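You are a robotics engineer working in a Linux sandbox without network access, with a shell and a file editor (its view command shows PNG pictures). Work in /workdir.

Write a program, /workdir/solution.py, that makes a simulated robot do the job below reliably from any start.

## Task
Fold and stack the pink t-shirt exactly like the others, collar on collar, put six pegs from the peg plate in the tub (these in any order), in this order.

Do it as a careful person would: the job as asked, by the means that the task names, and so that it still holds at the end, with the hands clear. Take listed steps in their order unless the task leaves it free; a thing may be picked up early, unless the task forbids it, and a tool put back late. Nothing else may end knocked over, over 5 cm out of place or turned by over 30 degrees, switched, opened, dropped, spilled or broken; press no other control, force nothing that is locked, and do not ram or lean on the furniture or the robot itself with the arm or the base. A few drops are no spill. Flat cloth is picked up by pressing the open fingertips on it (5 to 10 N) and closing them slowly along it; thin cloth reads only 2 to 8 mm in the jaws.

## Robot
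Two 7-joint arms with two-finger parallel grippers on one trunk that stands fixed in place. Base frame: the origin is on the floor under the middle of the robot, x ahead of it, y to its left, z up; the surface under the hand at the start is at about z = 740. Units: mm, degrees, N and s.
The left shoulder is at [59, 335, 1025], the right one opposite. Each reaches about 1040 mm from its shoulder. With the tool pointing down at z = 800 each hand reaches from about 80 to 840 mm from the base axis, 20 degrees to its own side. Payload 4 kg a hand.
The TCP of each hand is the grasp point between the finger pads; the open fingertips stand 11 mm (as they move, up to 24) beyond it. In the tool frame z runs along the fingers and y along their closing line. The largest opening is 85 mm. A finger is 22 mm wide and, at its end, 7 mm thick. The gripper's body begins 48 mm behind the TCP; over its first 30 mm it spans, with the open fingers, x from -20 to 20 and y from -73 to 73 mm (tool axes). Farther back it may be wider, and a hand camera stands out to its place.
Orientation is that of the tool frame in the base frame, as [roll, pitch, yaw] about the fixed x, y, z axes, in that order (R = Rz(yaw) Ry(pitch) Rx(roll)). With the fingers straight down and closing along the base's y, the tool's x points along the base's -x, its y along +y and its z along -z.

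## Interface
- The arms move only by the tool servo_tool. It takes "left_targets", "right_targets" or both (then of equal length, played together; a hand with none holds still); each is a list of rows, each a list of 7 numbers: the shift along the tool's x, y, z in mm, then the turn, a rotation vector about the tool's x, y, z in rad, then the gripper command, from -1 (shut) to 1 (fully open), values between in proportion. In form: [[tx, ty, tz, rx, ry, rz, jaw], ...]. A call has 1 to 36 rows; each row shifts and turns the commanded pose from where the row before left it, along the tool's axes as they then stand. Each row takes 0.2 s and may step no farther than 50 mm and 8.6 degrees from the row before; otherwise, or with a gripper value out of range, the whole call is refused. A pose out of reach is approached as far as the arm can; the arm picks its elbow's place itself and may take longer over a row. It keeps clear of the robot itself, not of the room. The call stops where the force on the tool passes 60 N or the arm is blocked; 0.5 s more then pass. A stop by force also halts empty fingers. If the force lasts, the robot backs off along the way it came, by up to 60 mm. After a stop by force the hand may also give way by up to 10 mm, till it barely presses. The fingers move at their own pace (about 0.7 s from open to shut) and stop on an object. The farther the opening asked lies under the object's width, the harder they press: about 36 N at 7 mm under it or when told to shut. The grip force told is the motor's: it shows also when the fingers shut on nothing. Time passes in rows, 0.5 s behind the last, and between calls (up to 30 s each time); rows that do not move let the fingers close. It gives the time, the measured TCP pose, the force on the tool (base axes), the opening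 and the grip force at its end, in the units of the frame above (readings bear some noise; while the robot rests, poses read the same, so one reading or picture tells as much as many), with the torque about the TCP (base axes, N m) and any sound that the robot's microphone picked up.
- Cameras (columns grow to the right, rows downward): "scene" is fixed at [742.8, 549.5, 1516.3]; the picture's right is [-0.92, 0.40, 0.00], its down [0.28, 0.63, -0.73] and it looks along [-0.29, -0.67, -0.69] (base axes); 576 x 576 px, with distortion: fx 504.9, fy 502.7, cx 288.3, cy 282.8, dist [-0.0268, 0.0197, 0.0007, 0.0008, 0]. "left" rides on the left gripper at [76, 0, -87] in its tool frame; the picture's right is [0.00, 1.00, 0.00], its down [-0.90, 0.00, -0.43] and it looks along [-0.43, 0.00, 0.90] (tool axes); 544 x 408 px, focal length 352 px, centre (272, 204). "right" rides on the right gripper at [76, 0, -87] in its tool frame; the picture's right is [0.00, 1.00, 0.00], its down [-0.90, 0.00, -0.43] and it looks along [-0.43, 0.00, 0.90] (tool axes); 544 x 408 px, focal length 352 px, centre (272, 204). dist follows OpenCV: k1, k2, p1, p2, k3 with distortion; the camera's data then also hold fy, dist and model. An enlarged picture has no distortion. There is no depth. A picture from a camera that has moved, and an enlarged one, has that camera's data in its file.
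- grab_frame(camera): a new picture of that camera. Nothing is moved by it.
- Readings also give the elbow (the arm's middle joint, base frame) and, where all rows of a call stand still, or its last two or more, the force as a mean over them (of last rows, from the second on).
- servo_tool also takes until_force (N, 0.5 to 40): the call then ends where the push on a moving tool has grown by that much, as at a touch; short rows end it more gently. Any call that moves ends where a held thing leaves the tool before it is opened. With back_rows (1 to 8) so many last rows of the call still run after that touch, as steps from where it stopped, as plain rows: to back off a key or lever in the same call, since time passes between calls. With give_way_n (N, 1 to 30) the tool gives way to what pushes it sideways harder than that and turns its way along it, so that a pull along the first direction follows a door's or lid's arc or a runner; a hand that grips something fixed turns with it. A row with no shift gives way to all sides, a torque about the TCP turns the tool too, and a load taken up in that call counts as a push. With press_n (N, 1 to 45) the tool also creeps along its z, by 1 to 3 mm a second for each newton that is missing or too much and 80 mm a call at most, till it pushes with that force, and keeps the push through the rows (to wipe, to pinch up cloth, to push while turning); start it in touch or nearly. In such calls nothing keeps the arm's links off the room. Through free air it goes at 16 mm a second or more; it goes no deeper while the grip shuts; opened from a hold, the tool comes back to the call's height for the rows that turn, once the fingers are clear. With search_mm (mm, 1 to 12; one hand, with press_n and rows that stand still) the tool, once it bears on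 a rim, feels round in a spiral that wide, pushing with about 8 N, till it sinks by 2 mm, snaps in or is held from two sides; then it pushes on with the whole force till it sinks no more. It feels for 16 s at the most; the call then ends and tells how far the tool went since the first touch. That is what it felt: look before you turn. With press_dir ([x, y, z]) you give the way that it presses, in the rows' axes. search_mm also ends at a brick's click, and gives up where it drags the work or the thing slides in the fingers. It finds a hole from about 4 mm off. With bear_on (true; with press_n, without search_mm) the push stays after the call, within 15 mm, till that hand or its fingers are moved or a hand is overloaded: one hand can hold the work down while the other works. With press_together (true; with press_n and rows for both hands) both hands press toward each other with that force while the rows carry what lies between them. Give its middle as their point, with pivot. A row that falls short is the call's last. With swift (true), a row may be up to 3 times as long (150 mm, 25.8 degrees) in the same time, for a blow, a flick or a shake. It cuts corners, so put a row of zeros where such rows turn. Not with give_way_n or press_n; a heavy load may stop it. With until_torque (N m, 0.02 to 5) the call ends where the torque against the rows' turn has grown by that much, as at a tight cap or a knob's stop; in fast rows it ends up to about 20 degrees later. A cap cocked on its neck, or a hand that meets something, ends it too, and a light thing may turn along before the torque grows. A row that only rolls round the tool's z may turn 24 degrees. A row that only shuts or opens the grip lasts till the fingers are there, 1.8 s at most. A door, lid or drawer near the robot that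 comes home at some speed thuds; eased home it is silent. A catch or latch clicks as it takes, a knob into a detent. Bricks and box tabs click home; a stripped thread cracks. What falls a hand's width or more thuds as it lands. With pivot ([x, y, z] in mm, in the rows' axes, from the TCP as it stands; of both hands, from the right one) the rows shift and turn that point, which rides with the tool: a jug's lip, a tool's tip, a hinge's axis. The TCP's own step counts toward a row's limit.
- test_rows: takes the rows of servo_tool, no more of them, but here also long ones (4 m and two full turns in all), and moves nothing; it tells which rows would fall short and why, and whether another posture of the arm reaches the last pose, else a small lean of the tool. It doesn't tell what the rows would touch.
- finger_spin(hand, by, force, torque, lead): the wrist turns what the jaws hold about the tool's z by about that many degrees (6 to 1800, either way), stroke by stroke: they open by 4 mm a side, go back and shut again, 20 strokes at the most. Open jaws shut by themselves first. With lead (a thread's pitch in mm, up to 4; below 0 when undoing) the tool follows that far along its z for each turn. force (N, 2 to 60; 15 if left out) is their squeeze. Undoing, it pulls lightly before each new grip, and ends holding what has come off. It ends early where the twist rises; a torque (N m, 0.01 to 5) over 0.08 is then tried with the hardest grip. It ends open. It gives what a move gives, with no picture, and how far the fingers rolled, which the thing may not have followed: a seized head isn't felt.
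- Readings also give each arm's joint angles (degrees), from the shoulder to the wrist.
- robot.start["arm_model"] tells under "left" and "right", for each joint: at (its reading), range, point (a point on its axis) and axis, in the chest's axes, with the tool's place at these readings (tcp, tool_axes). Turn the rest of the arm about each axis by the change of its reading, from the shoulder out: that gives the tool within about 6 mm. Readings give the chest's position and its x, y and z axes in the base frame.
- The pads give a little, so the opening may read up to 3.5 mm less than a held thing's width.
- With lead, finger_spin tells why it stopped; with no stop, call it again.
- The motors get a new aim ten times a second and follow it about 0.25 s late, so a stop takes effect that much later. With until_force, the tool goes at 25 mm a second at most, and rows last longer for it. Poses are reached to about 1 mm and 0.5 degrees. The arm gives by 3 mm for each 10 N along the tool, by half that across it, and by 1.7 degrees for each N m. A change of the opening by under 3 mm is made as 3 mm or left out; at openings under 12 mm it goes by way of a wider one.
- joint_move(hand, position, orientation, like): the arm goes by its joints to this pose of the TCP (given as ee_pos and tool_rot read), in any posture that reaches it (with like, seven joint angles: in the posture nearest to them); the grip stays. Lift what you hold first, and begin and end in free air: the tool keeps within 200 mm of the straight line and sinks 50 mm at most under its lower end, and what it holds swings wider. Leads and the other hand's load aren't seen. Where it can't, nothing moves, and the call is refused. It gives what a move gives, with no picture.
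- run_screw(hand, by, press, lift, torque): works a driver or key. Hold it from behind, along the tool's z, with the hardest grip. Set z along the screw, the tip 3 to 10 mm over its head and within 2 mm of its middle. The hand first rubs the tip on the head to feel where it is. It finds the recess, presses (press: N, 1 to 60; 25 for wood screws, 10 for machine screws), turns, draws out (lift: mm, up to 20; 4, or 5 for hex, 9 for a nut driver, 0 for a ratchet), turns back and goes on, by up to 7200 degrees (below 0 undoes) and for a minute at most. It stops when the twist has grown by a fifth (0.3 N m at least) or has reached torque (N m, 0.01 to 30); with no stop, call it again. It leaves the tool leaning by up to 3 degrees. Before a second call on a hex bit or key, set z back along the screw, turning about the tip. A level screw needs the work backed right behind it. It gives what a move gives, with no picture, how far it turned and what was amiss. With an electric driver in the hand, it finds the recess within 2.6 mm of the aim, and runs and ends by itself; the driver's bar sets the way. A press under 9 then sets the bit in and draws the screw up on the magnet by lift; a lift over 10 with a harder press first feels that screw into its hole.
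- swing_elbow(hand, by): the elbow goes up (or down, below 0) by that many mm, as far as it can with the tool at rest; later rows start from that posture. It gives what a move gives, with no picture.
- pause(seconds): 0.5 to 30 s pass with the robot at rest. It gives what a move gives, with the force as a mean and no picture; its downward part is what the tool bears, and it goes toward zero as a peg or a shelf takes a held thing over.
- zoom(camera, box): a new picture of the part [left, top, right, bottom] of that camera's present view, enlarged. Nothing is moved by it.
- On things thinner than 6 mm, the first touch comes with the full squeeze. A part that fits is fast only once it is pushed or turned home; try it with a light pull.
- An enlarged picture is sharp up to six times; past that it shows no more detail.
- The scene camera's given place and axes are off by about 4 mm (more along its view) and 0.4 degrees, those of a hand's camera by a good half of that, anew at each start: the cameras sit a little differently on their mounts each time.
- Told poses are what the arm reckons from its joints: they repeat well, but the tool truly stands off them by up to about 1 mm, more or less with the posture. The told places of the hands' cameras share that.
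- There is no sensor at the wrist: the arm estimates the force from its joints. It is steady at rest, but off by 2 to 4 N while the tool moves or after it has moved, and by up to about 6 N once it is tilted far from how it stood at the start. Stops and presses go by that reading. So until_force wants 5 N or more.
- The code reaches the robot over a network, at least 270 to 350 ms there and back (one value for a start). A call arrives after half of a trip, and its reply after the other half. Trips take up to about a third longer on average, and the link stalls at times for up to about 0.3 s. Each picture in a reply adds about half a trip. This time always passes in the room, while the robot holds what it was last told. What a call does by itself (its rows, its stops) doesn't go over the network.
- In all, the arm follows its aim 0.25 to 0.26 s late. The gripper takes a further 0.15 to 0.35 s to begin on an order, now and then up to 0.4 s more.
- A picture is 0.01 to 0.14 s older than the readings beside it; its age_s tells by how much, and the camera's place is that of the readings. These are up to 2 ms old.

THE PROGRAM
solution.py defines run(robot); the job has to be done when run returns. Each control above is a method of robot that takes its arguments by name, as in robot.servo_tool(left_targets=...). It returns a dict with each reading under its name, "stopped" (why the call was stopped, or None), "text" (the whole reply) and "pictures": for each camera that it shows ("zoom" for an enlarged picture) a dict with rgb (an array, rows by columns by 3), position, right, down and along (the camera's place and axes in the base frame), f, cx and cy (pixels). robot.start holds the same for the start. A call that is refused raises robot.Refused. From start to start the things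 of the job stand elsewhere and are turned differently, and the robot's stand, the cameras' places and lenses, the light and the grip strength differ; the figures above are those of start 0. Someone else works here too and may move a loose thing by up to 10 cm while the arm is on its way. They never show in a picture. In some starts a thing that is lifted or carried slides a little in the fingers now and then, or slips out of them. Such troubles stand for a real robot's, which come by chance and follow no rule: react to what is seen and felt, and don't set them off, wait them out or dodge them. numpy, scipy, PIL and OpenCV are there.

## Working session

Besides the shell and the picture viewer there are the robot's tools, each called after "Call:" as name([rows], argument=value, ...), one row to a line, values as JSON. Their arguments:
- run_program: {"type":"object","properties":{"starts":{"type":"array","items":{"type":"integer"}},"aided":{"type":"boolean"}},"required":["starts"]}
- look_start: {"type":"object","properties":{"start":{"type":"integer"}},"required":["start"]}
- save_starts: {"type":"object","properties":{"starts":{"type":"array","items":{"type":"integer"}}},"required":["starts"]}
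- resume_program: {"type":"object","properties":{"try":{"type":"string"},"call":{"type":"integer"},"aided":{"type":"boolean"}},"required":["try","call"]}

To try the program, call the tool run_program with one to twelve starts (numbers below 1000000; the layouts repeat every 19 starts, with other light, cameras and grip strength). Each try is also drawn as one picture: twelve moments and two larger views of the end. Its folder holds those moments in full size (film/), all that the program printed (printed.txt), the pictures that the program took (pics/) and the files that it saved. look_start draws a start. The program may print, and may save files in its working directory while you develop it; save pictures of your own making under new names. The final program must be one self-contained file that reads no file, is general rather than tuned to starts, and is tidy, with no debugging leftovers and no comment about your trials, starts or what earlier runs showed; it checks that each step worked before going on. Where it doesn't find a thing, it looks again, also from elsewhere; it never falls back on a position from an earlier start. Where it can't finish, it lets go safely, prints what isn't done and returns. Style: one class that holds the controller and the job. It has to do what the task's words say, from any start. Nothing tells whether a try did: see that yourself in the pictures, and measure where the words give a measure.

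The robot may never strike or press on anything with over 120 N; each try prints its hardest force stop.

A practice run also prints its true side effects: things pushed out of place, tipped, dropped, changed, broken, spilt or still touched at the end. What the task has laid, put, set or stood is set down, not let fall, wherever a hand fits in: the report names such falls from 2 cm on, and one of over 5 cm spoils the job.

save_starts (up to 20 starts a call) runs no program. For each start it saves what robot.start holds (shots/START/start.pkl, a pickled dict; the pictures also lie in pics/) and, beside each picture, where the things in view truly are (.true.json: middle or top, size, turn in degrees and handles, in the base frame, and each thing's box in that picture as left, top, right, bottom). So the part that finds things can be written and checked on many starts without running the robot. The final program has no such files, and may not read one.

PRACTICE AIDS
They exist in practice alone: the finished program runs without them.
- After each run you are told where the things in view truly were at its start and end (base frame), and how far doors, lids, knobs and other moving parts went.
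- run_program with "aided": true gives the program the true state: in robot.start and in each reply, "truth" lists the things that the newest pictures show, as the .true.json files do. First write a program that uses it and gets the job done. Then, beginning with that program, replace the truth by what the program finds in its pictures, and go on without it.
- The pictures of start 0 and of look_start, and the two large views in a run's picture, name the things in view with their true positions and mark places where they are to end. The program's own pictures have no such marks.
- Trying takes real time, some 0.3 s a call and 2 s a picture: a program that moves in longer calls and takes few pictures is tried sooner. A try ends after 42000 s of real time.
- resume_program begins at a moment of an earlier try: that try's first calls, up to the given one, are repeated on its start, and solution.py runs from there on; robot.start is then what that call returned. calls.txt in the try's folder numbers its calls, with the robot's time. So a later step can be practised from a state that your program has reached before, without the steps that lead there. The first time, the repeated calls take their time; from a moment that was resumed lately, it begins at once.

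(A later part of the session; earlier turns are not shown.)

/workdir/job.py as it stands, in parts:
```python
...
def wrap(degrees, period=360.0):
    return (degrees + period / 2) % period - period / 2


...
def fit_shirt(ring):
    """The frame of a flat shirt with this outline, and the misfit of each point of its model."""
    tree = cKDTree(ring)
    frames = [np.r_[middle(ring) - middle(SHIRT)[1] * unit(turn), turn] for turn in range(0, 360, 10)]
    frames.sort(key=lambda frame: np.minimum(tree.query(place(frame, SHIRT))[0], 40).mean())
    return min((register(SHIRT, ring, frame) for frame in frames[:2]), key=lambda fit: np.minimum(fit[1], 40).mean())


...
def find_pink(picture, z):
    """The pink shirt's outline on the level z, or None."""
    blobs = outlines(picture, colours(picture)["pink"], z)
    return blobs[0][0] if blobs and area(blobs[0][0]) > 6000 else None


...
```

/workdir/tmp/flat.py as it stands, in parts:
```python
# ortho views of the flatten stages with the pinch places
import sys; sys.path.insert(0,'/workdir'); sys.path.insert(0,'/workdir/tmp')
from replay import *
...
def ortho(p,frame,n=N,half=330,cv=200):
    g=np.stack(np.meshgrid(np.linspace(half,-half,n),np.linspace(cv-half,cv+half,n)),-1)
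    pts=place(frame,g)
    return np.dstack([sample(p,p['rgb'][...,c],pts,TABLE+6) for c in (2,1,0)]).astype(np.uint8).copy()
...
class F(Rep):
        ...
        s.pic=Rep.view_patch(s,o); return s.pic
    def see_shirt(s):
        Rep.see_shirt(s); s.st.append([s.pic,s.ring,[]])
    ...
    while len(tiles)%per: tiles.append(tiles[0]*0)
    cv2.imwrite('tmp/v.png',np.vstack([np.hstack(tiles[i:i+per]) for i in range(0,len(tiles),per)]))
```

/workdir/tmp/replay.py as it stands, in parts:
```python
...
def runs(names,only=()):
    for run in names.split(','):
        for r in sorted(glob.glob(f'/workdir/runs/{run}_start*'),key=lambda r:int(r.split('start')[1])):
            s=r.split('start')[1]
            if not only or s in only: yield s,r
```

```bash
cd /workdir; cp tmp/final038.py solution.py
for s in 893006 400 405 401 410 402 429 409 415 403 404 424; do echo "== $s"; grep -E '^> (hem|fit|INJ|DONE|spread)|Mishap:|Miss:|Error' runs/039_start$s/log.txt | cut -c1-110 | tr '\n' ';' | cut -c1-1300; echo; done
cat > tmp/strip_run.py <<'EOF'
# strip_run.py RUN starts... : all see_shirt pictures of dev runs, one row a start
import sys; sys.path.insert(0,'/workdir'); sys.path.insert(0,'/workdir/tmp')
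from flat import *
n=int(os.environ.get('N',200)); per=int(os.environ.get('PER',9)); rows=[]
for st in sys.argv[2:]:
    r=f'runs/{sys.argv[1]}_start{st}'; T=[]
    for f in sorted(glob.glob(r+'/p*.pkl')):
        d=pickle.load(open(f,'rb'))
        if 'see_shirt' not in d['stage'] or 'sweep' in d['stage']: continue
        p={k:(np.array(v) if isinstance(v,list) else v) for k,v in d['pic'].items()}
        im=ortho(p,d['plan'],n=n,half=330,cv=230); cv2.putText(im,f"{st} {os.path.basename(f)[:3]} {d['stage'][0][:5]}",(2,12),0,.42,(0,255,255),1); T.append(im)
    while len(T)%per: T.append(T[0]*0)
    rows+=[np.hstack(T[i:i+per]) for i in range(0,len(T),per)]
cv2.imwrite('tmp/v.png',np.vstack(rows))
EOF
python3 tmp/strip_run.py 039 893006 400 405 401 410 402 429 409
```

```text
== 893006
> spread 400 [-0.90 -3 -0.40] [0.60 2 1.20];> hem 0 [[1 0.55]] 313 8;> spread 284 [-0.60 -3 0.20] [1.40 2 2];> fit [-48 27 0.27] 9 12 4;> spread 400 [-3 -2 0.20] [1.20 -0.10 2];> hem 0 [[1 -0.20]] 300 10;> spread 276 [-1.40 -4 -1.30] [-0.20 4 0.70];> fit [-28 9 -2] 3 3 3;> DONE;

== 400
> INJECT left;> spread 400 [-0.20 -1.00 0.80] [-2 -0.40 -3];> hem 0 [[1 0.55]] 48 5;> spread 186 [0.30 -5 0.20] [-2 4 -2];> hem 1 [[1 0.20]] 190 31;> spread 400 [0.90 -1.20 -1.30] [-2 -2 -1.40];> hem 2 [[1 0.20]] 345 18;> spread 400 [1.40 -1.20 -0.20] [-0.80 -0.70 -2];> hem 3 [[1 0.20]] 223 11;> spread 400 [0.20 -2 0.60] [-1.40 -1.10 -2];> hem 4 [[1 0.55] [0.20 -1]] 313 13;> spread 284 [0.30 -2 -0.50] [-1.00 -0.70 -1.30];> fit [-25 16 -0.62] 7 3 7;> spread 400 [0.20 -1.40 -0.60] [-1.20 -0.10 -3];> hem 0 [[1 -0.20]] 306 9;> spread 284 [0.90 -3 0.40] [-2 3 -2];> fit [-35 8 -3] 8 7 8;> spread 400 [2 -0.60 -0.50] [-2 -2 -2];> hem 0 [[1 -0.20]] 305 12;> spread 284 [0.10 -1.40 -0.20] [-3 1.10 -2];> fit [-21 15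 2] 7 3 2;> DONE;

== 405
> INJECT left;> spread 400 [-1.20 0.40 1.00] [0.40 -0.70 2];> hem 0 [[1 0.55]] 107 8;> spread 301 [0.60 -4 -0.10] [0.00 4 2];> hem 1 [[1 0.20]] 311 40;> spread 400 [-0.30 0.40 0.70] [0.40 0.10 3];> hem 2 [[0.20 -1] [1 0.55]] 225 13;> spread 400 [0.90 -0.40 0.70] [2 0.80 3];> hem 3 [[1 0.55] [0.20 -1]] 315 14;> spread 284 [-0.70 -0.90 0.50] [3 0.70 0.60];> fit [-11 -17 -2] 5 2 4;> DONE;

== 401
> INJECT right;> spread 276 [-0.90 -1.10 -1.10] [0.70 -0.70 -0.80];> hem 0 [[1 0.55]] 66 5;> spread 400 [-0.80 -3 0.00] [0.50 0.90 -2];> hem 1 [[1 0.20]] 88 12;job.Mishap: a place was out of reach;> hem 2 [[1 0.55] [0.20 -1]] 5 0.64;job.Mishap: a place was out of reach;> hem 3 [[1 0.55] [0.20 -1]] 19 5;job.Mishap: a place was out of reach;> hem 4 [[1 0.55] [0.20 -1]] 19 6;job.Mishap: a place was out of reach;> hem 5 [[1 0.55] [0.20 -1]] 90 12;> spread 389 [-2 -6 -0.90] [1.30 4 -1.10];> hem 6 [[1 0.55] [0.20 -1]] 135 11;job.Mishap: the shirt's sleeves were not found;

== 410
> INJECT right;> spread 265 [-2 -1.10 3] [-0.20 2 -0.30];> hem 0 [[1 0.55]] 161 20;> spread 400 [-0.20 -2 2] [-1.40 3 -0.90];> hem 1 [[1 0.20]] 226 15;> spread 400 [1.30 -0.90 1.10] [-1.00 3 -2];> hem 2 [[0.20 -1] [1 0.55]] 316 10;> spread 284 [0.60 0.10 3] [-0.60 4 -2];> fit [2 -15 -3] 7 3 9;> DONE;

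== 402
> spread 400 [1.20 0.40 -0.90] [-2 2 -0.60];> hem 0 [[1 0.55]] 313 6;> INJECT left;> spread 284 [-0.60 0.80 -0.60] [-2 1.00 -0.80];> fit [-230 -185 -106] 90 110 118;> spread 244 [1.00 -2 -2] [-2 5 -2];> hem 0 [[1 -0.20]] 263 11;> spread 393 [2 -2 -1.10] [-2 4 -1.10];> hem 1 [[1 0.20]] 213 4;> spread 400 [4 0.60 -0.30] [-2 -0.70 -2];> hem 2 [[0.20 -1] [1 0.55]] 122 8;> spread 272 [1.00 -3 0.20] [-2 5 -1.20];> hem 3 [[1 0.55] [0.20 -1]] 202 20;> spread 387 [0.70 -0.60 -0.30] [-2 4 0.60];> hem 4 [[0.20 -1] [1 0.55]] 212 11;> spread 400 [0.80 0.10 1.00] [0.00 -2 -1.00];> hem 5 [[0.20 -1] [1 0.55]] 307 16;> spread 284 [0.80 -0.40 -2] [-2 1.40 -0.50];> fit [-19 6 -0.45] 9 10 9;> DONE;

== 429
> spread 387 [1.00 -6 1.40] [-2 6 -0.60];> hem 0 [[1 0.55]] 304 7;> INJECT left;> spread 284 [-1.40 -0.10 1.40] [-0.90 -0.60 0.30];> fit [-186 -245 -107] 83 101 104;> spread 284 [-0.20 -5 1.30] [-1.40 5 2];> hem 0 [[1 -0.20]] 178 34;> spread 400 [-0.50 -0.90 0.90] [-1.20 -0.20 2];> hem 1 [[1 0.20]] 8 1.04;> spread 386 [2 -7 0.90] [-3 7 0.60];> hem 2 [[0.20 -1] [1 0.55]] 376 37;> spread 400 [-0.30 -4 0.90] [-2 2 0.20];> hem 3 [[1 0.20]] 321 32;> spread 292 [1.00 -5 2] [-2 5 0.40];job.Mishap: the pink shirt was not found;

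== 409
> spread 400 [-2 -2 -1.30] [-0.60 1.30 -0.10];> hem 0 [[1 0.55]] 312 6;> INJECT right;> spread 284 [1.00 1.30 -2] [-1.00 2 0.10];> fit [-284 -300 -121] 77 70 161;> spread 326 [-0.30 -5 0.30] [-0.50 7 -0.80];> hem 0 [[1 -0.20]] 266 20;> spread 348 [-1.00 -0.70 -2] [-2 1.30 -0.40];> hem 1 [[1 0.20]] 240 11;> spread 400 [-1.10 -1.00 -0.40] [-1.20 2 -1.00];> hem 2 [[0.20 -1] [1 0.55]] 60 4;> spread 280 [1.20 -4 -0.50] [-0.50 7 -2];> hem 3 [[1 0.55] [0.20 -1]] 350 49;> spread 400 [-1.10 0.30 -2] [-0.90 2 -0.20];> hem 4 [[1 0.20]] 228 14;> spread 387 [1.40 -5 -1.30] [-1.30 8 1.00];> hem 5 [[0.20 -1] [1 0.55]] 230 7;> spread 400 [0.20 0.60 -1.20] [3 0.90 -0.60];> hem 6 [[0.20 -1] [1 0.55]] 53 3;job.Mishap: the shirt's sleeves were not found;

== 415
> spread 400 [0.60 1.40 -2] [-0.30 2 0.10];> hem 0 [[1 0.55]] 312 7;> spread 284 [-0.90 0.60 0.00] [-1.20 2 -0.30];> INJECT right;> fit [-266 350 107] 71 80 143;> spread 381 [0.70 -2 -0.10] [1.00 4 -0.20];> hem 0 [[1 -0.20]] 304 4;> spread 284 [1.20 1.20 0.40] [-2 2 -1.10];> fit [-21 -7 -0.51] 8 9 13;> DONE;

== 403
> INJECT left;> spread 393 [0.50 -3 -0.20] [1.40 4 -0.70];> hem 0 [[1 0.55]] 292 12;> spread 274 [1.20 -5 -2] [2 5 -0.50];> fit [-19 -14 -0.92] 5 5 2;> DONE;

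== 404
> spread 400 [2 -2 2] [-2 2 4];> hem 0 [[1 0.55]] 308 7;> spread 284 [1.40 -2 1.10] [-2 0.60 1.30];> fit [-21 -12 -1.42] 5 6 4;> spread 155 [2 -3 1.30] [-1.40 4 0.40];> hem 0 [[1 0.55]] 65 4;> spread 400 [1.20 -4 -0.80] [-0.90 2 3];> hem 1 [[1 0.20]] 119 6;> spread 391 [2 -4 -0.60] [-2 4 -0.40];> hem 2 [[0.20 -1] [1 0.55]] 315 8;> spread 284 [2 0.70 -0.50] [-0.50 3 0.90];> fit [-16 6 2] 7 5 9;> spread 332 [2 -3 0.30] [-1.40 5 -0.50];> hem 0 [[1 0.55]] 316 8;> spread 284 [1.30 -2 0.10] [-2 2 2];> fit [-18 37 4] 8 6 11;> DONE;

== 424
> spread 400 [2 -1.30 0.10] [-2 -3 0.30];> hem 0 [[1 0.55]] 311 7;> spread 284 [3 -3 0.00] [-2 -0.20 -1.30];> fit [-9 -4 -0.18] 6 5 4;> spread 367 [3 -3 0.40] [-2 2 -0.30];> hem 0 [[1 0.55]] 316 9;> spread 284 [3 -3 -0.90] [-3 -1.20 -1.30];> fit [-7 -17 -4] 4 4 6;> spread 245 [0.30 -6 1.00] [-1.00 0.50 1.20];> hem 0 [[1 0.55]] 228 22;job.Mishap: a place was out of reach;> hem 1 [[1 0.20]] 230 23;> spread 400 [2 -1.40 1.00] [-0.70 -2 0.70];> hem 2 [[1 0.20]] 253 26;> spread 400 [0.80 -2 2] [-2 -0.50 0.70];> hem 3 [[0.20 -1] [1 0.55]] 228 12;> spread 400 [0.80 0.20 0.80] [-2 -0.10 0.80];> hem 4 [[1 0.55] [0.20 -1]] 317 10;> spread 284 [2 -4 -0.20] [-4 -2 -0.20];> fit [-40 21 6] 9 11 2;> spread 400 [-0.80 -2 -0.40] [-1.00 -3 -1.20];> hem 0 [[1 -0.20]] 308 9;> spread 284 [2 -4 -0.20] [-3 -2 -2];> fit [-19 12 2] 3 3 2;> DONE;
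```

View /workdir/tmp/v.png

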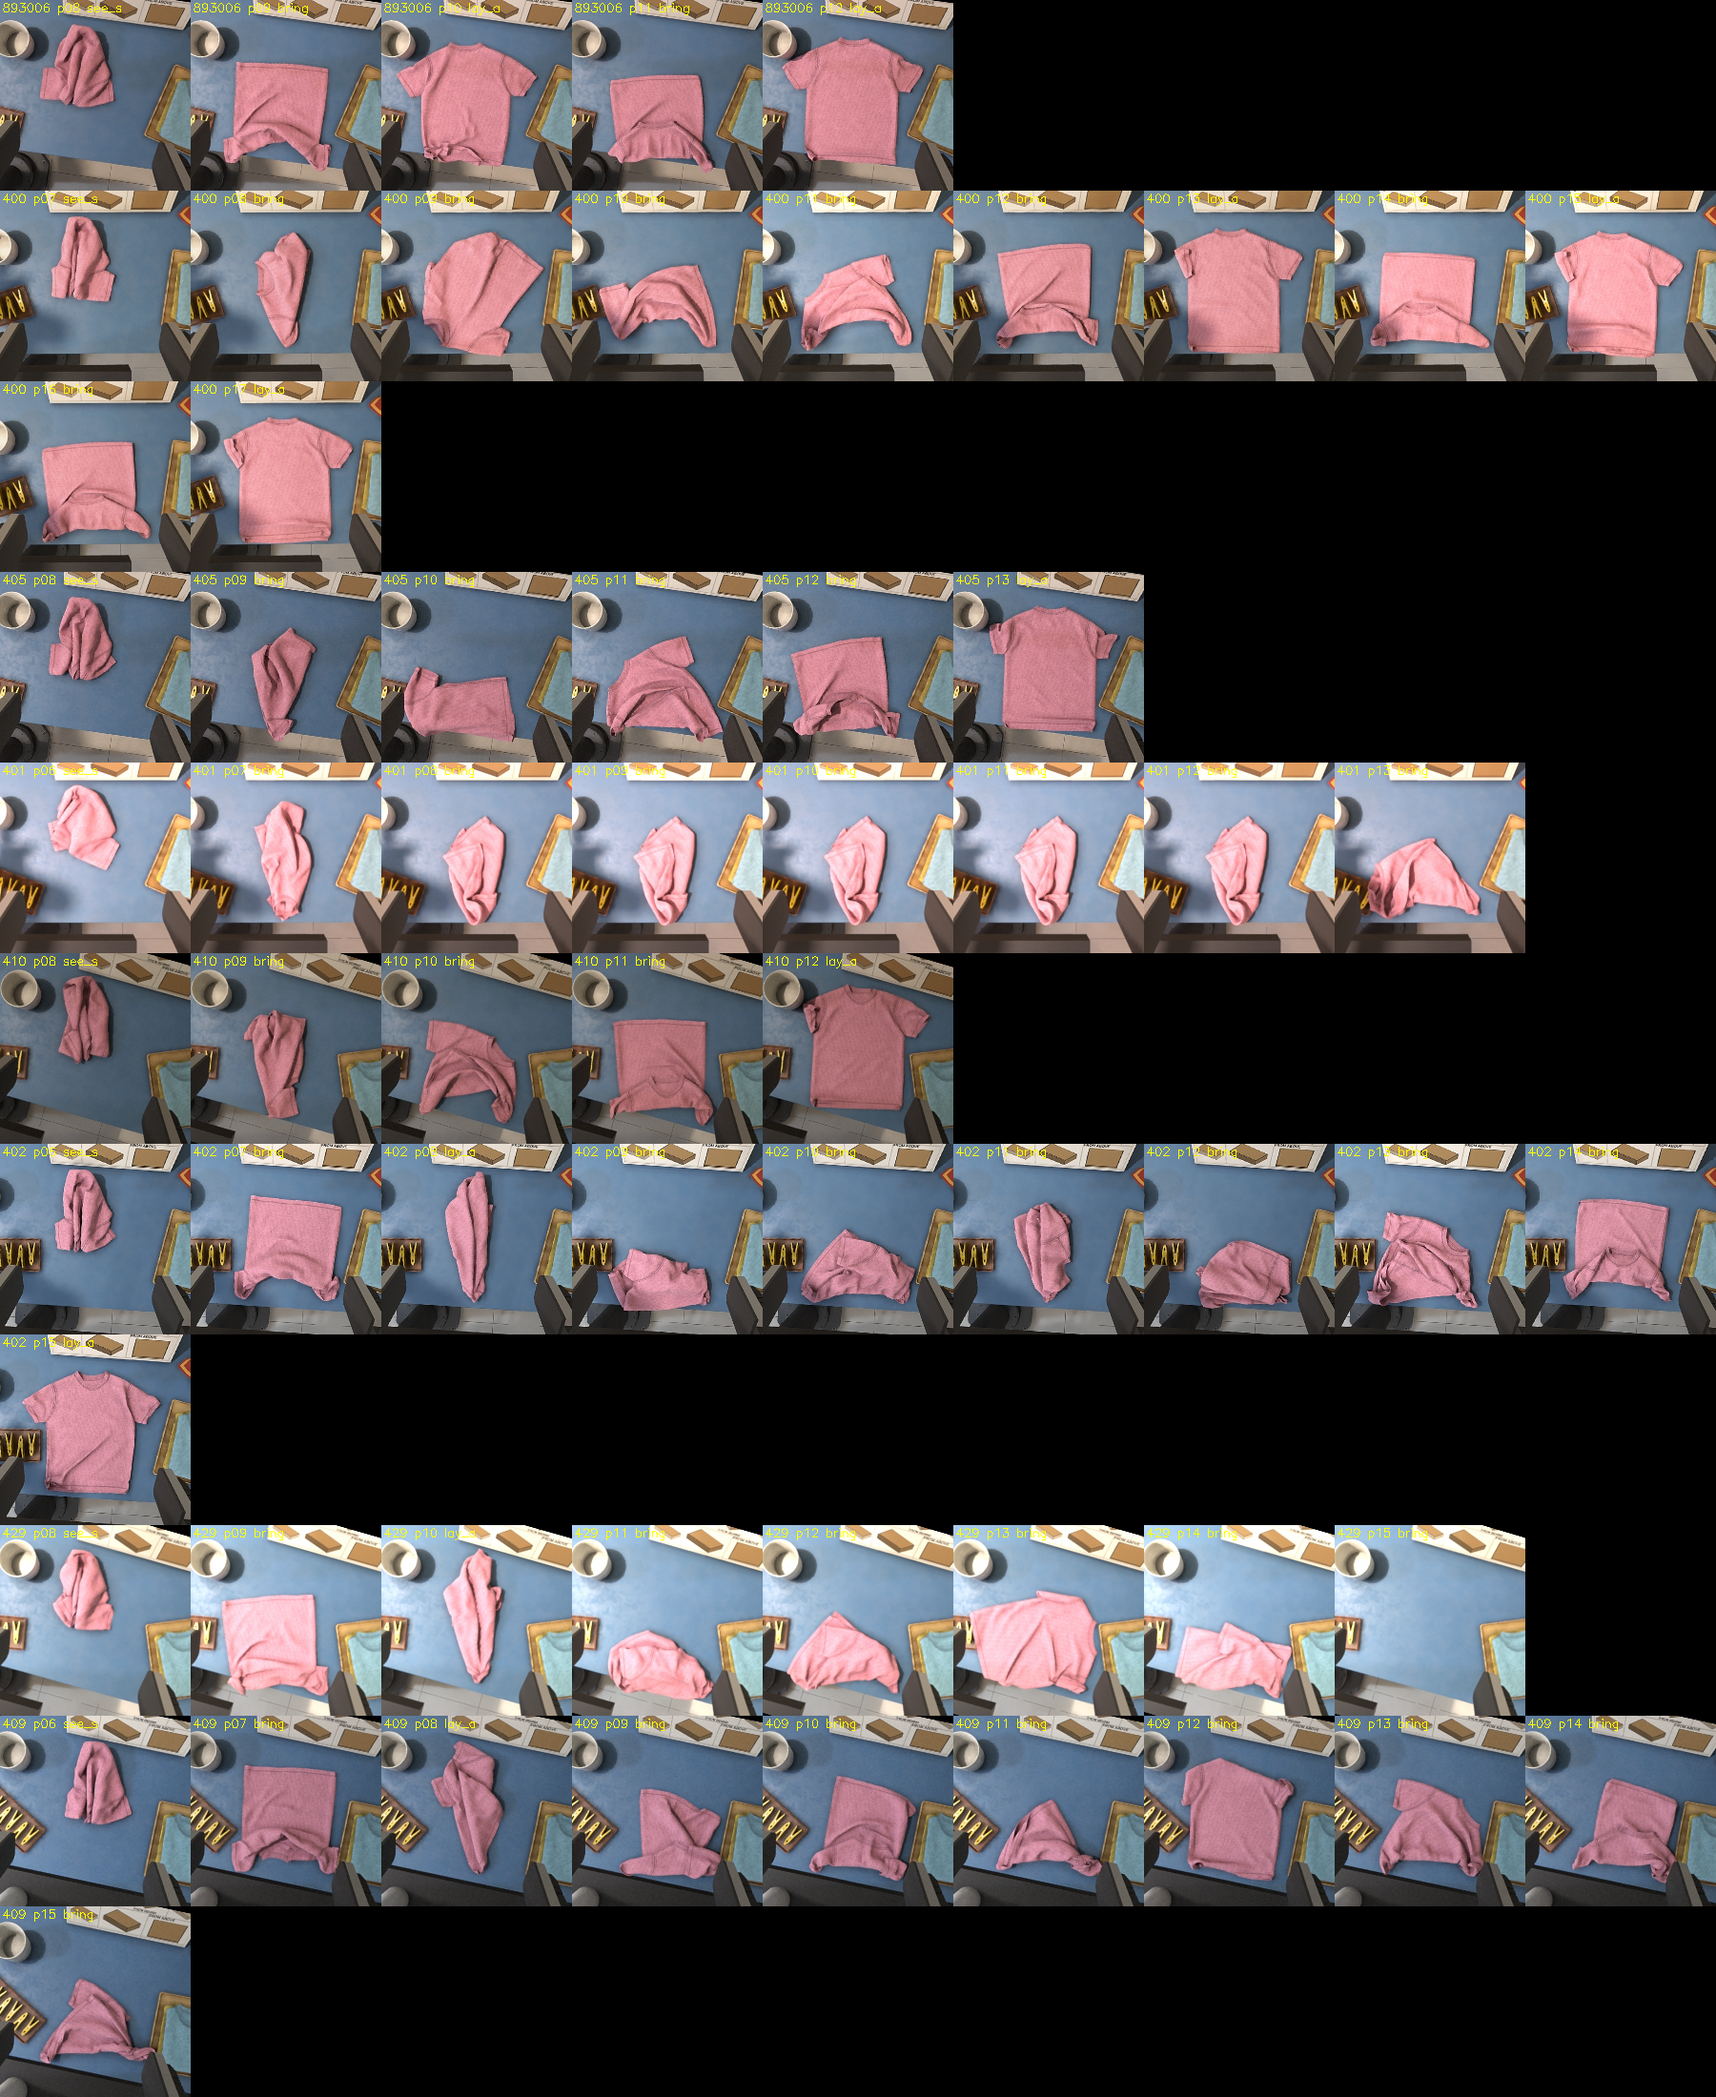

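```bash
cd /workdir; python3 tmp/strip_run.py 039 415 403 404 424; grep -n "p14" -A16 runs/039_start429/log.txt | cut -c1-250; echo; grep -n "p07" -A24 runs/039_start401/log.txt | cut -c1-330; echo; grep -B14 "job.Mishap" runs/039_start424/log.txt | grep -v "^ \+File\|^    " | cut -c1-420
```

```text
112: 92 PIC p14_bring_out_hem 
113-> hem 3 [[1 0.20]] 321 32
114-> touch {l[-55 31 -44] r[-30 0.00 -0.00]} 30
115- 93 4683 t283.2 se bring_out.lay_anew.spread.pinch |l 479 -518 839 F -1 0 2 o39.6 J 67 2 27 -35 |r 317 -762 847 F -2 0 0 o40.4 J -53 11 -9 36 
116- 94 4696 t287.6 se bring_out.lay_anew.spread.pinch |l 478 -519 782 F -1 1 2 o39.6 J 68 6 27 -38 |r 318 -763 784 F 0 0 0 o40.4 J -54 9 -11 38 
117- 95 4762 t290.8 se bring_out.lay_anew.spread.pinch |l 471 -525 765 F 0 2 8 o2.4 J 70 8 27 -41 |r 324 -756 767 F 0 0 13 o3.6 J -53 9 -11 37 
118- 96 4829 t294.9 se bring_out.lay_anew.spread.lay_with_ |l 531 -375 1172 F -1 -1 1 o2.4 J 68 6 32 -19 |r 606 -645 1181 F 0 2 1 o3.2 J -42 1 -26 11 
119- 97 4856 t297.2 se bring_out.lay_anew.spread.lay_with_ |l 524 -357 1175 F 1 -5 2 o2.4 J 67 4 30 -16 |r 612 -661 1182 F -2 5 0 o3.6 J -43 1 -28 12 stopped in row 4 (left hand): the force on the tool changed by as much as was asked; the commanded p
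120-> spread 292 [1.00 -5 2] [-2 5 0.40]
121- 98 4913 t301.6 se bring_out.lay_anew.spread.lay_with_ |l 250 -444 778 F 1 -4 2 o2.4 J 71 -14 10 -23 |r 329 -737 777 F -2 5 1 o3.2 J -48 14 -16 39 
122- 99 4934 t303.8 se bring_out.lay_anew.spread.lay_with_.let_go |l 228 -431 841 F 3 -3 1 o40.4 J 72 -14 9 -25 |r 315 -760 841 F -2 5 0 o40.8 J -50 16 -13 40 
123-100 4944 t305.1 se bring_out.lay_anew.see_shirt.alone |l 228 -433 918 F 1 -4 0 o40.4 J 72 -14 8 -25 |r 315 -760 918 F -2 3 0 o40.8 J -48 18 -11 37 
124-101 4992 t310.2 se bring_out.lay_anew.see_shirt.alone |l 425 262 1165 F 0 1 1 o85.2 J 30 12 9 -19 |r 472 -552 1306 F 0 0 2 o85.2 J -34 6 -16 34 
125-102 PIC p15_bring_out_hem 
126-103 4994 t311.9 se bring_out.lay_anew.see_shirt.search.sweep.alone |l 425 262 1165 F 0 1 1 o85.2 J 30 12 9 -19 |r 472 -552 1306 F 0 0 2 o85.2 J -34 6 -16 34 
127-104 4996 t314.9 se bring_out.lay_anew.see_shirt.search.sweep.alone |l 425 262 1165 F 0 0 1 o85.2 J 30 12 9 -19 |r 481 -251 1305 F 0 -1 2 o85.2 J -10 -24 8 -15 
128-105 PIC p16_bring_out_hem 

42: 37 PIC p07_bring_out_hem 
43-> hem 0 [[1 0.55]] 66 5
44-> touch {l[14 0.00 0.00] r[-10 0.00 -0.00]} 8
45- 38 1595 t106.6 se bring_out.lay_anew.spread.pinch |l 313 -262 847 F -2 -2 0 o40.2 J 57 -27 24 -94 |r 416 -391 847 F 1 -2 0 o40.2 J -21 -15 11 -12 
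46- 39 1635 t110.0 se bring_out.lay_anew.spread.pinch |l 313 -261 784 F -1 -2 1 o40.2 J 57 -26 25 -95 |r 416 -391 784 F 1 -2 2 o40.2 J -17 -11 15 -15 
47- 40 1804 t113.1 se bring_out.lay_anew.spread.pinch |l 316 -272 770 F 0 1 12 o4.5 J 58 -25 25 -95 |r 419 -381 767 F 2 0 16 o3.1 J -15 -9 15 -17 
48- 41 1880 t114.6 se bring_out.lay_anew.spread.lay_with_ |l 341 -266 857 F -3 0 0 o0.0 J 57 -25 26 -93 |r 432 -383 858 F 1 -1 -1 o3.1 J -20 -15 10 -12 stopped in row 4 (left hand): the held thing left the tool; the commanded pose is now the measured o
49- 42 1963 t117.4 se bring_out.lay_anew.spread.lay_with_ |l 558 -237 1177 F -2 -1 0 o0.0 J 55 -15 43 -80 |r 562 -390 1181 F 1 -1 -1 o3.1 J -25 -17 -3 -1 
50- 43 2135 t123.3 se bring_out.lay_anew.spread.lay_with_ |l 562 -116 1181 F -1 -3 0 o0.0 J 47 -17 36 -66 |r 561 -517 1181 F 0 1 -2 o3.1 J -37 -11 -12 19 
51-> spread 400 [-0.80 -3 0.00] [0.50 0.90 -2]
52- 44 2307 t128.1 se bring_out.lay_anew.spread.lay_with_ |r 272 -315 778 F 5 0 2 o3.1 J 1 -10 23 -41 
53- 45 2398 t130.1 se bring_out.lay_anew.spread.lay_with_.let_go |r 254 -334 842 F 2 0 -2 o39.9 J -11 -18 14 -28 
54- 46 2422 t131.4 se bring_out.lay_anew.see_shirt.alone |l 562 -116 1181 F -2 -2 0 o0.0 J 47 -17 36 -66 |r 254 -334 920 F 3 0 -3 o39.9 J -15 -20 5 -17 
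55- 47 2426 t134.8 se bring_out.lay_anew.see_shirt.alone |l 432 259 1152 F -3 -2 -1 o85.0 J 2 -11 4 -14 |r 408 -316 1307 F 1 -1 -1 o85.0 J -16 -14 -2 1 
56- 48 PIC p08_bring_out_hem 
57-> hem 1 [[1 0.20]] 88 12
58-> touch {l[-144 -0.00 -0.00] r[83 0.00 0.00]} 16
59- 49 2435 t141.3 se bring_out.lay_anew.spread.pinch |l 243 -294 937 F -2 -2 -2 o39.9 J 61 -45 37 54 |r 581 -347 934 F 1 -1 0 o40.2 J -14 -21 13 75  left hand ou:row 21 (row 21: the arm would meet the other arm; short by 9.0 mm and 2.0 degrees)
60- 50 2437 t143.1 se bring_out.lay_anew.spread.pinch |l 242 -295 934 F -2 -2 -2 o39.9 J 61 -45 37 54 |r 582 -347 890 F 1 -1 0 o40.2 J -15 -22 16 73  left hand ou:row 1 (row 1: the arm would meet the other arm; short by 46.0 mm and 2.0 degrees)
61-RELEASE ^^^^^^^^^^^^^^^^^^^^^^^
62-  File "solution.py", line 25, in move
63-    return Dev.move(s,routes,step,resumes,**o)
64-           ~~~~~~~~^^^^^^^^^^^^^^^^^^^^^^^^^^^
65-  File "/workdir/job.py", line 461, in move
66-    return self.move({hand: path[done + (not stopped):] for hand, path in paths.items()}, step, resumes - 1, **options)

104 4879 t320.6 se bring_out.lay_anew.spread.pinch |l 370 -345 890 F 1 -1 0 o40.3 J 71 -24 52 -92 |r 661 -644 849 F 2 -1 2 o40.3 J -32 -15 14 39  left hand ou:row 16 (row 16: the arm would meet the other arm; short by 41.0 mm and 2.0 degrees)
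RELEASE irt)
job.Mishap: a place was out of reach
```

View /workdir/tmp/v.png

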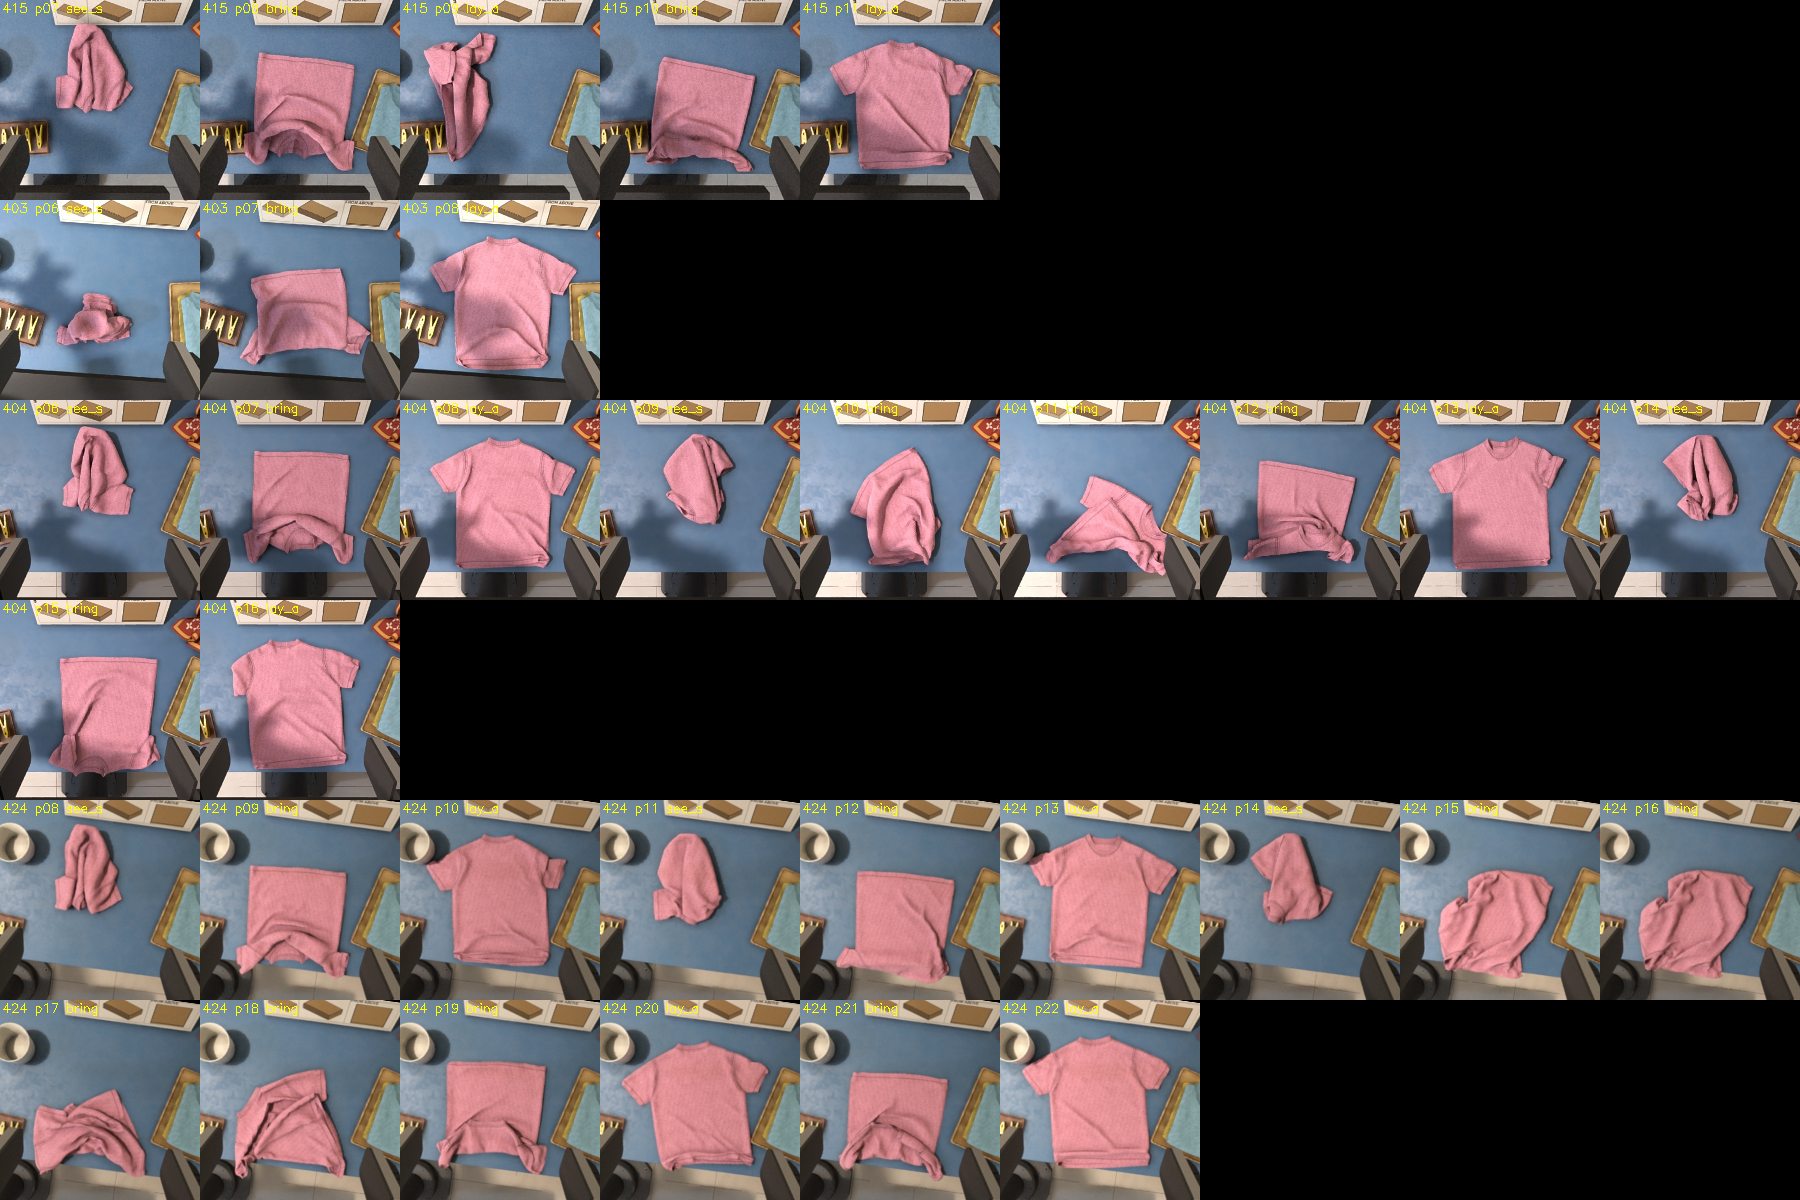

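```bash
cd /workdir && python3 - <<'EOF'
import cv2,pickle,numpy as np,glob
r='runs/039_start429/'
ims=[pickle.load(open(glob.glob(r+f'p{n}_*.pkl')[0],'rb'))['pic']['rgb'][:,:,::-1] for n in (14,15,16)]
print(sorted(glob.glob(r+'film/*')))
f=[cv2.resize(cv2.imread(x),(544,544)) for x in sorted(glob.glob(r+'film/*'))[-3:]]
cv2.imwrite('tmp/v.png',np.vstack([np.hstack(ims),np.hstack(f)]))
EOF
```

```text
['runs/039_start429/film/00_0s.png', 'runs/039_start429/film/01_19s.png', 'runs/039_start429/film/02_44s.png', 'runs/039_start429/film/03_66s.png', 'runs/039_start429/film/04_82s.png', 'runs/039_start429/film/05_104s.png', 'runs/039_start429/film/06_137s.png', 'runs/039_start429/film/07_168s.png', 'runs/039_start429/film/08_204s.png', 'runs/039_start429/film/09_246s.png', 'runs/039_start429/film/10_311s.png', 'runs/039_start429/film/11_351s.png']
```

View /workdir/tmp/v.png

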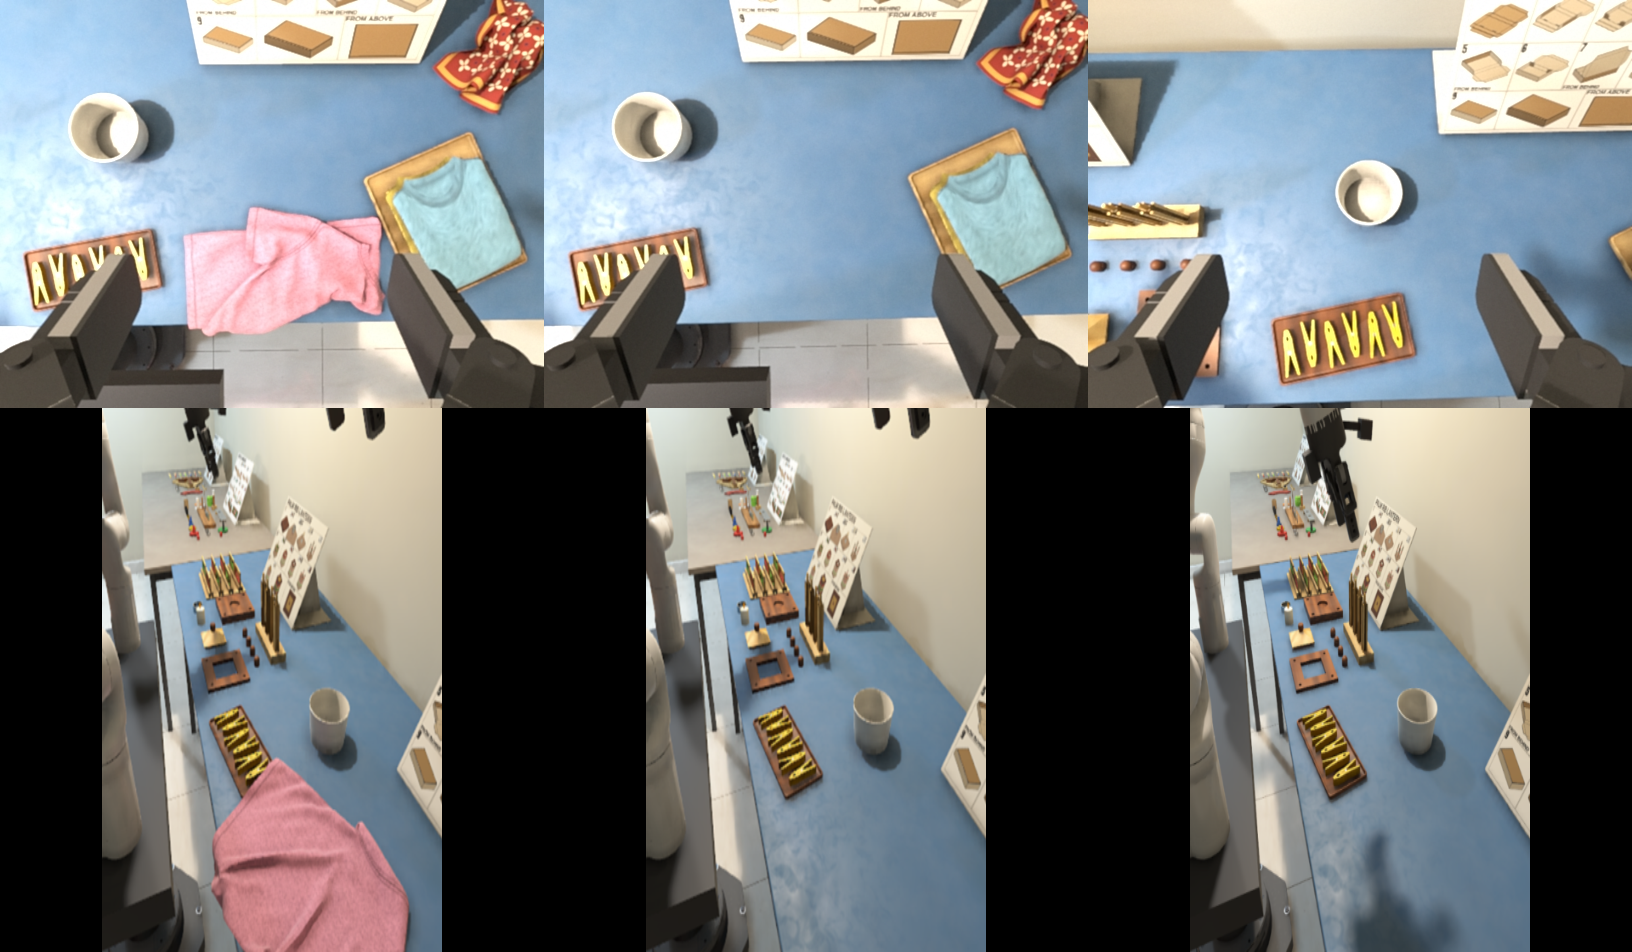

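```bash
cd /workdir && cat > tmp/collect.py <<'EOF'
import sys; sys.path.insert(0,'/workdir'); sys.path.insert(0,'/workdir/tmp')
from flat import *
out=pickle.load(open('tmp/flat_all.pkl','rb')); S=[]
for k,(plan,P) in out.items():
    for i,p in enumerate(P): S.append((f'{k}_{i}',plan,p))
for run in sys.argv[1:]:
  for st,r in runs(run):
    for f in sorted(glob.glob(r+'/p*.pkl')):
        d=pickle.load(open(f,'rb'))
        if 'see_shirt' not in d['stage'] or 'sweep' in d['stage']: continue
        S.append((f'{run}_{st}_{os.path.basename(f)[:3]}',d['plan'],{k:(np.array(v) if isinstance(v,list) else v) for k,v in d['pic'].items()}))
R=[]
for k,plan,p in S:
    ring=find_pink(p,TABLE+6)
    if ring is None: continue
    frame,m=fit_shirt(ring); R.append((k,plan,p,ring,frame,m))
pickle.dump(R,open('tmp/states.pkl','wb'))
EOF
python3 tmp/collect.py 039 && cat > tmp/face.py <<'EOF'
import sys; sys.path.insert(0,'/workdir'); sys.path.insert(0,'/workdir/tmp')
from flat import *
R=pickle.load(open('tmp/states.pkl','rb'))
body, collar = np.abs(SHIRT[:, 0]) < SHIRT_WIDTH / 2 + 1, SHIRT[:, 1] < 20
L=sorted((round(m.mean(),1),round(wrap(fr[2]-plan[2])),k) for k,plan,p,ring,fr,m in R)
print([l for l in L if 10<l[0]<32 and abs(l[1])<45]); print(sum(l[0]<=10 for l in L), [l for l in L if l[0]<=14 and abs(l[1])>15])
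T=[]
for k,plan,p,ring,fr,m in R:
    if k[:3] in('039','038') and m.mean()<14 and abs(wrap(fr[2]-plan[2]))<30:
        im=ortho(p,fr,n=220,half=110,cv=60); cv2.putText(im,k,(2,212),0,.45,(0,255,255),1); T.append(im)
per=8
while len(T)%per: T.append(T[0]*0)
cv2.imwrite('tmp/v.png',np.vstack([np.hstack(T[i:i+per]) for i in range(0,len(T),per)]))
EOF
python3 tmp/face.py
```

```text
[(np.float64(10.2), -2, '020_239_4'), (np.float64(10.2), 4, '025_291_2'), (np.float64(10.4), -3, '017_204_2'), (np.float64(10.4), 1, '016_18_2'), (np.float64(10.6), -1, '019_214_2'), (np.float64(11.5), 1, '016_15_2'), (np.float64(12.0), -1, '019_213_2'), (np.float64(12.3), 4, '025_272_2'), (np.float64(13.0), -1, '020_253_2'), (np.float64(13.4), -2, '019_220_2'), (np.float64(13.5), -2, '019_220_3'), (np.float64(13.5), -2, '025_277_2'), (np.float64(14.2), 7, '025_272_4'), (np.float64(14.6), -1, '016_5_2'), (np.float64(15.3), 1, '025_291_4'), (np.float64(15.8), 3, '025_272_8'), (np.float64(15.8), 5, '025_272_6'), (np.float64(16.2), -3, '016_2_2'), (np.float64(17.4), 2, '016_0_2'), (np.float64(17.8), -2, '025_296_2'), (np.float64(18.2), 2, '016_3_2'), (np.float64(18.5), 2, '020_239_2'), (np.float64(20.2), -3, '039_409_p12'), (np.float64(27.8), -1, '013_1_1'), (np.float64(30.3), 6, '025_281_1'), (np.float64(30.6), -2, '016_10_1'), (np.float64(31.1), 2, '013_10_1'), (np.float64(31.5), -17, '025_277_1'), (np.float64(31.5), -7, '019_214_1'), (np.float64(31.7), -16, '028_313_1'), (np.float64(31.8), -10, '013_4_1')]
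96 [(np.float64(10.4), -179, '025_296_1'), (np.float64(11.9), -174, '020_239_1')]
```

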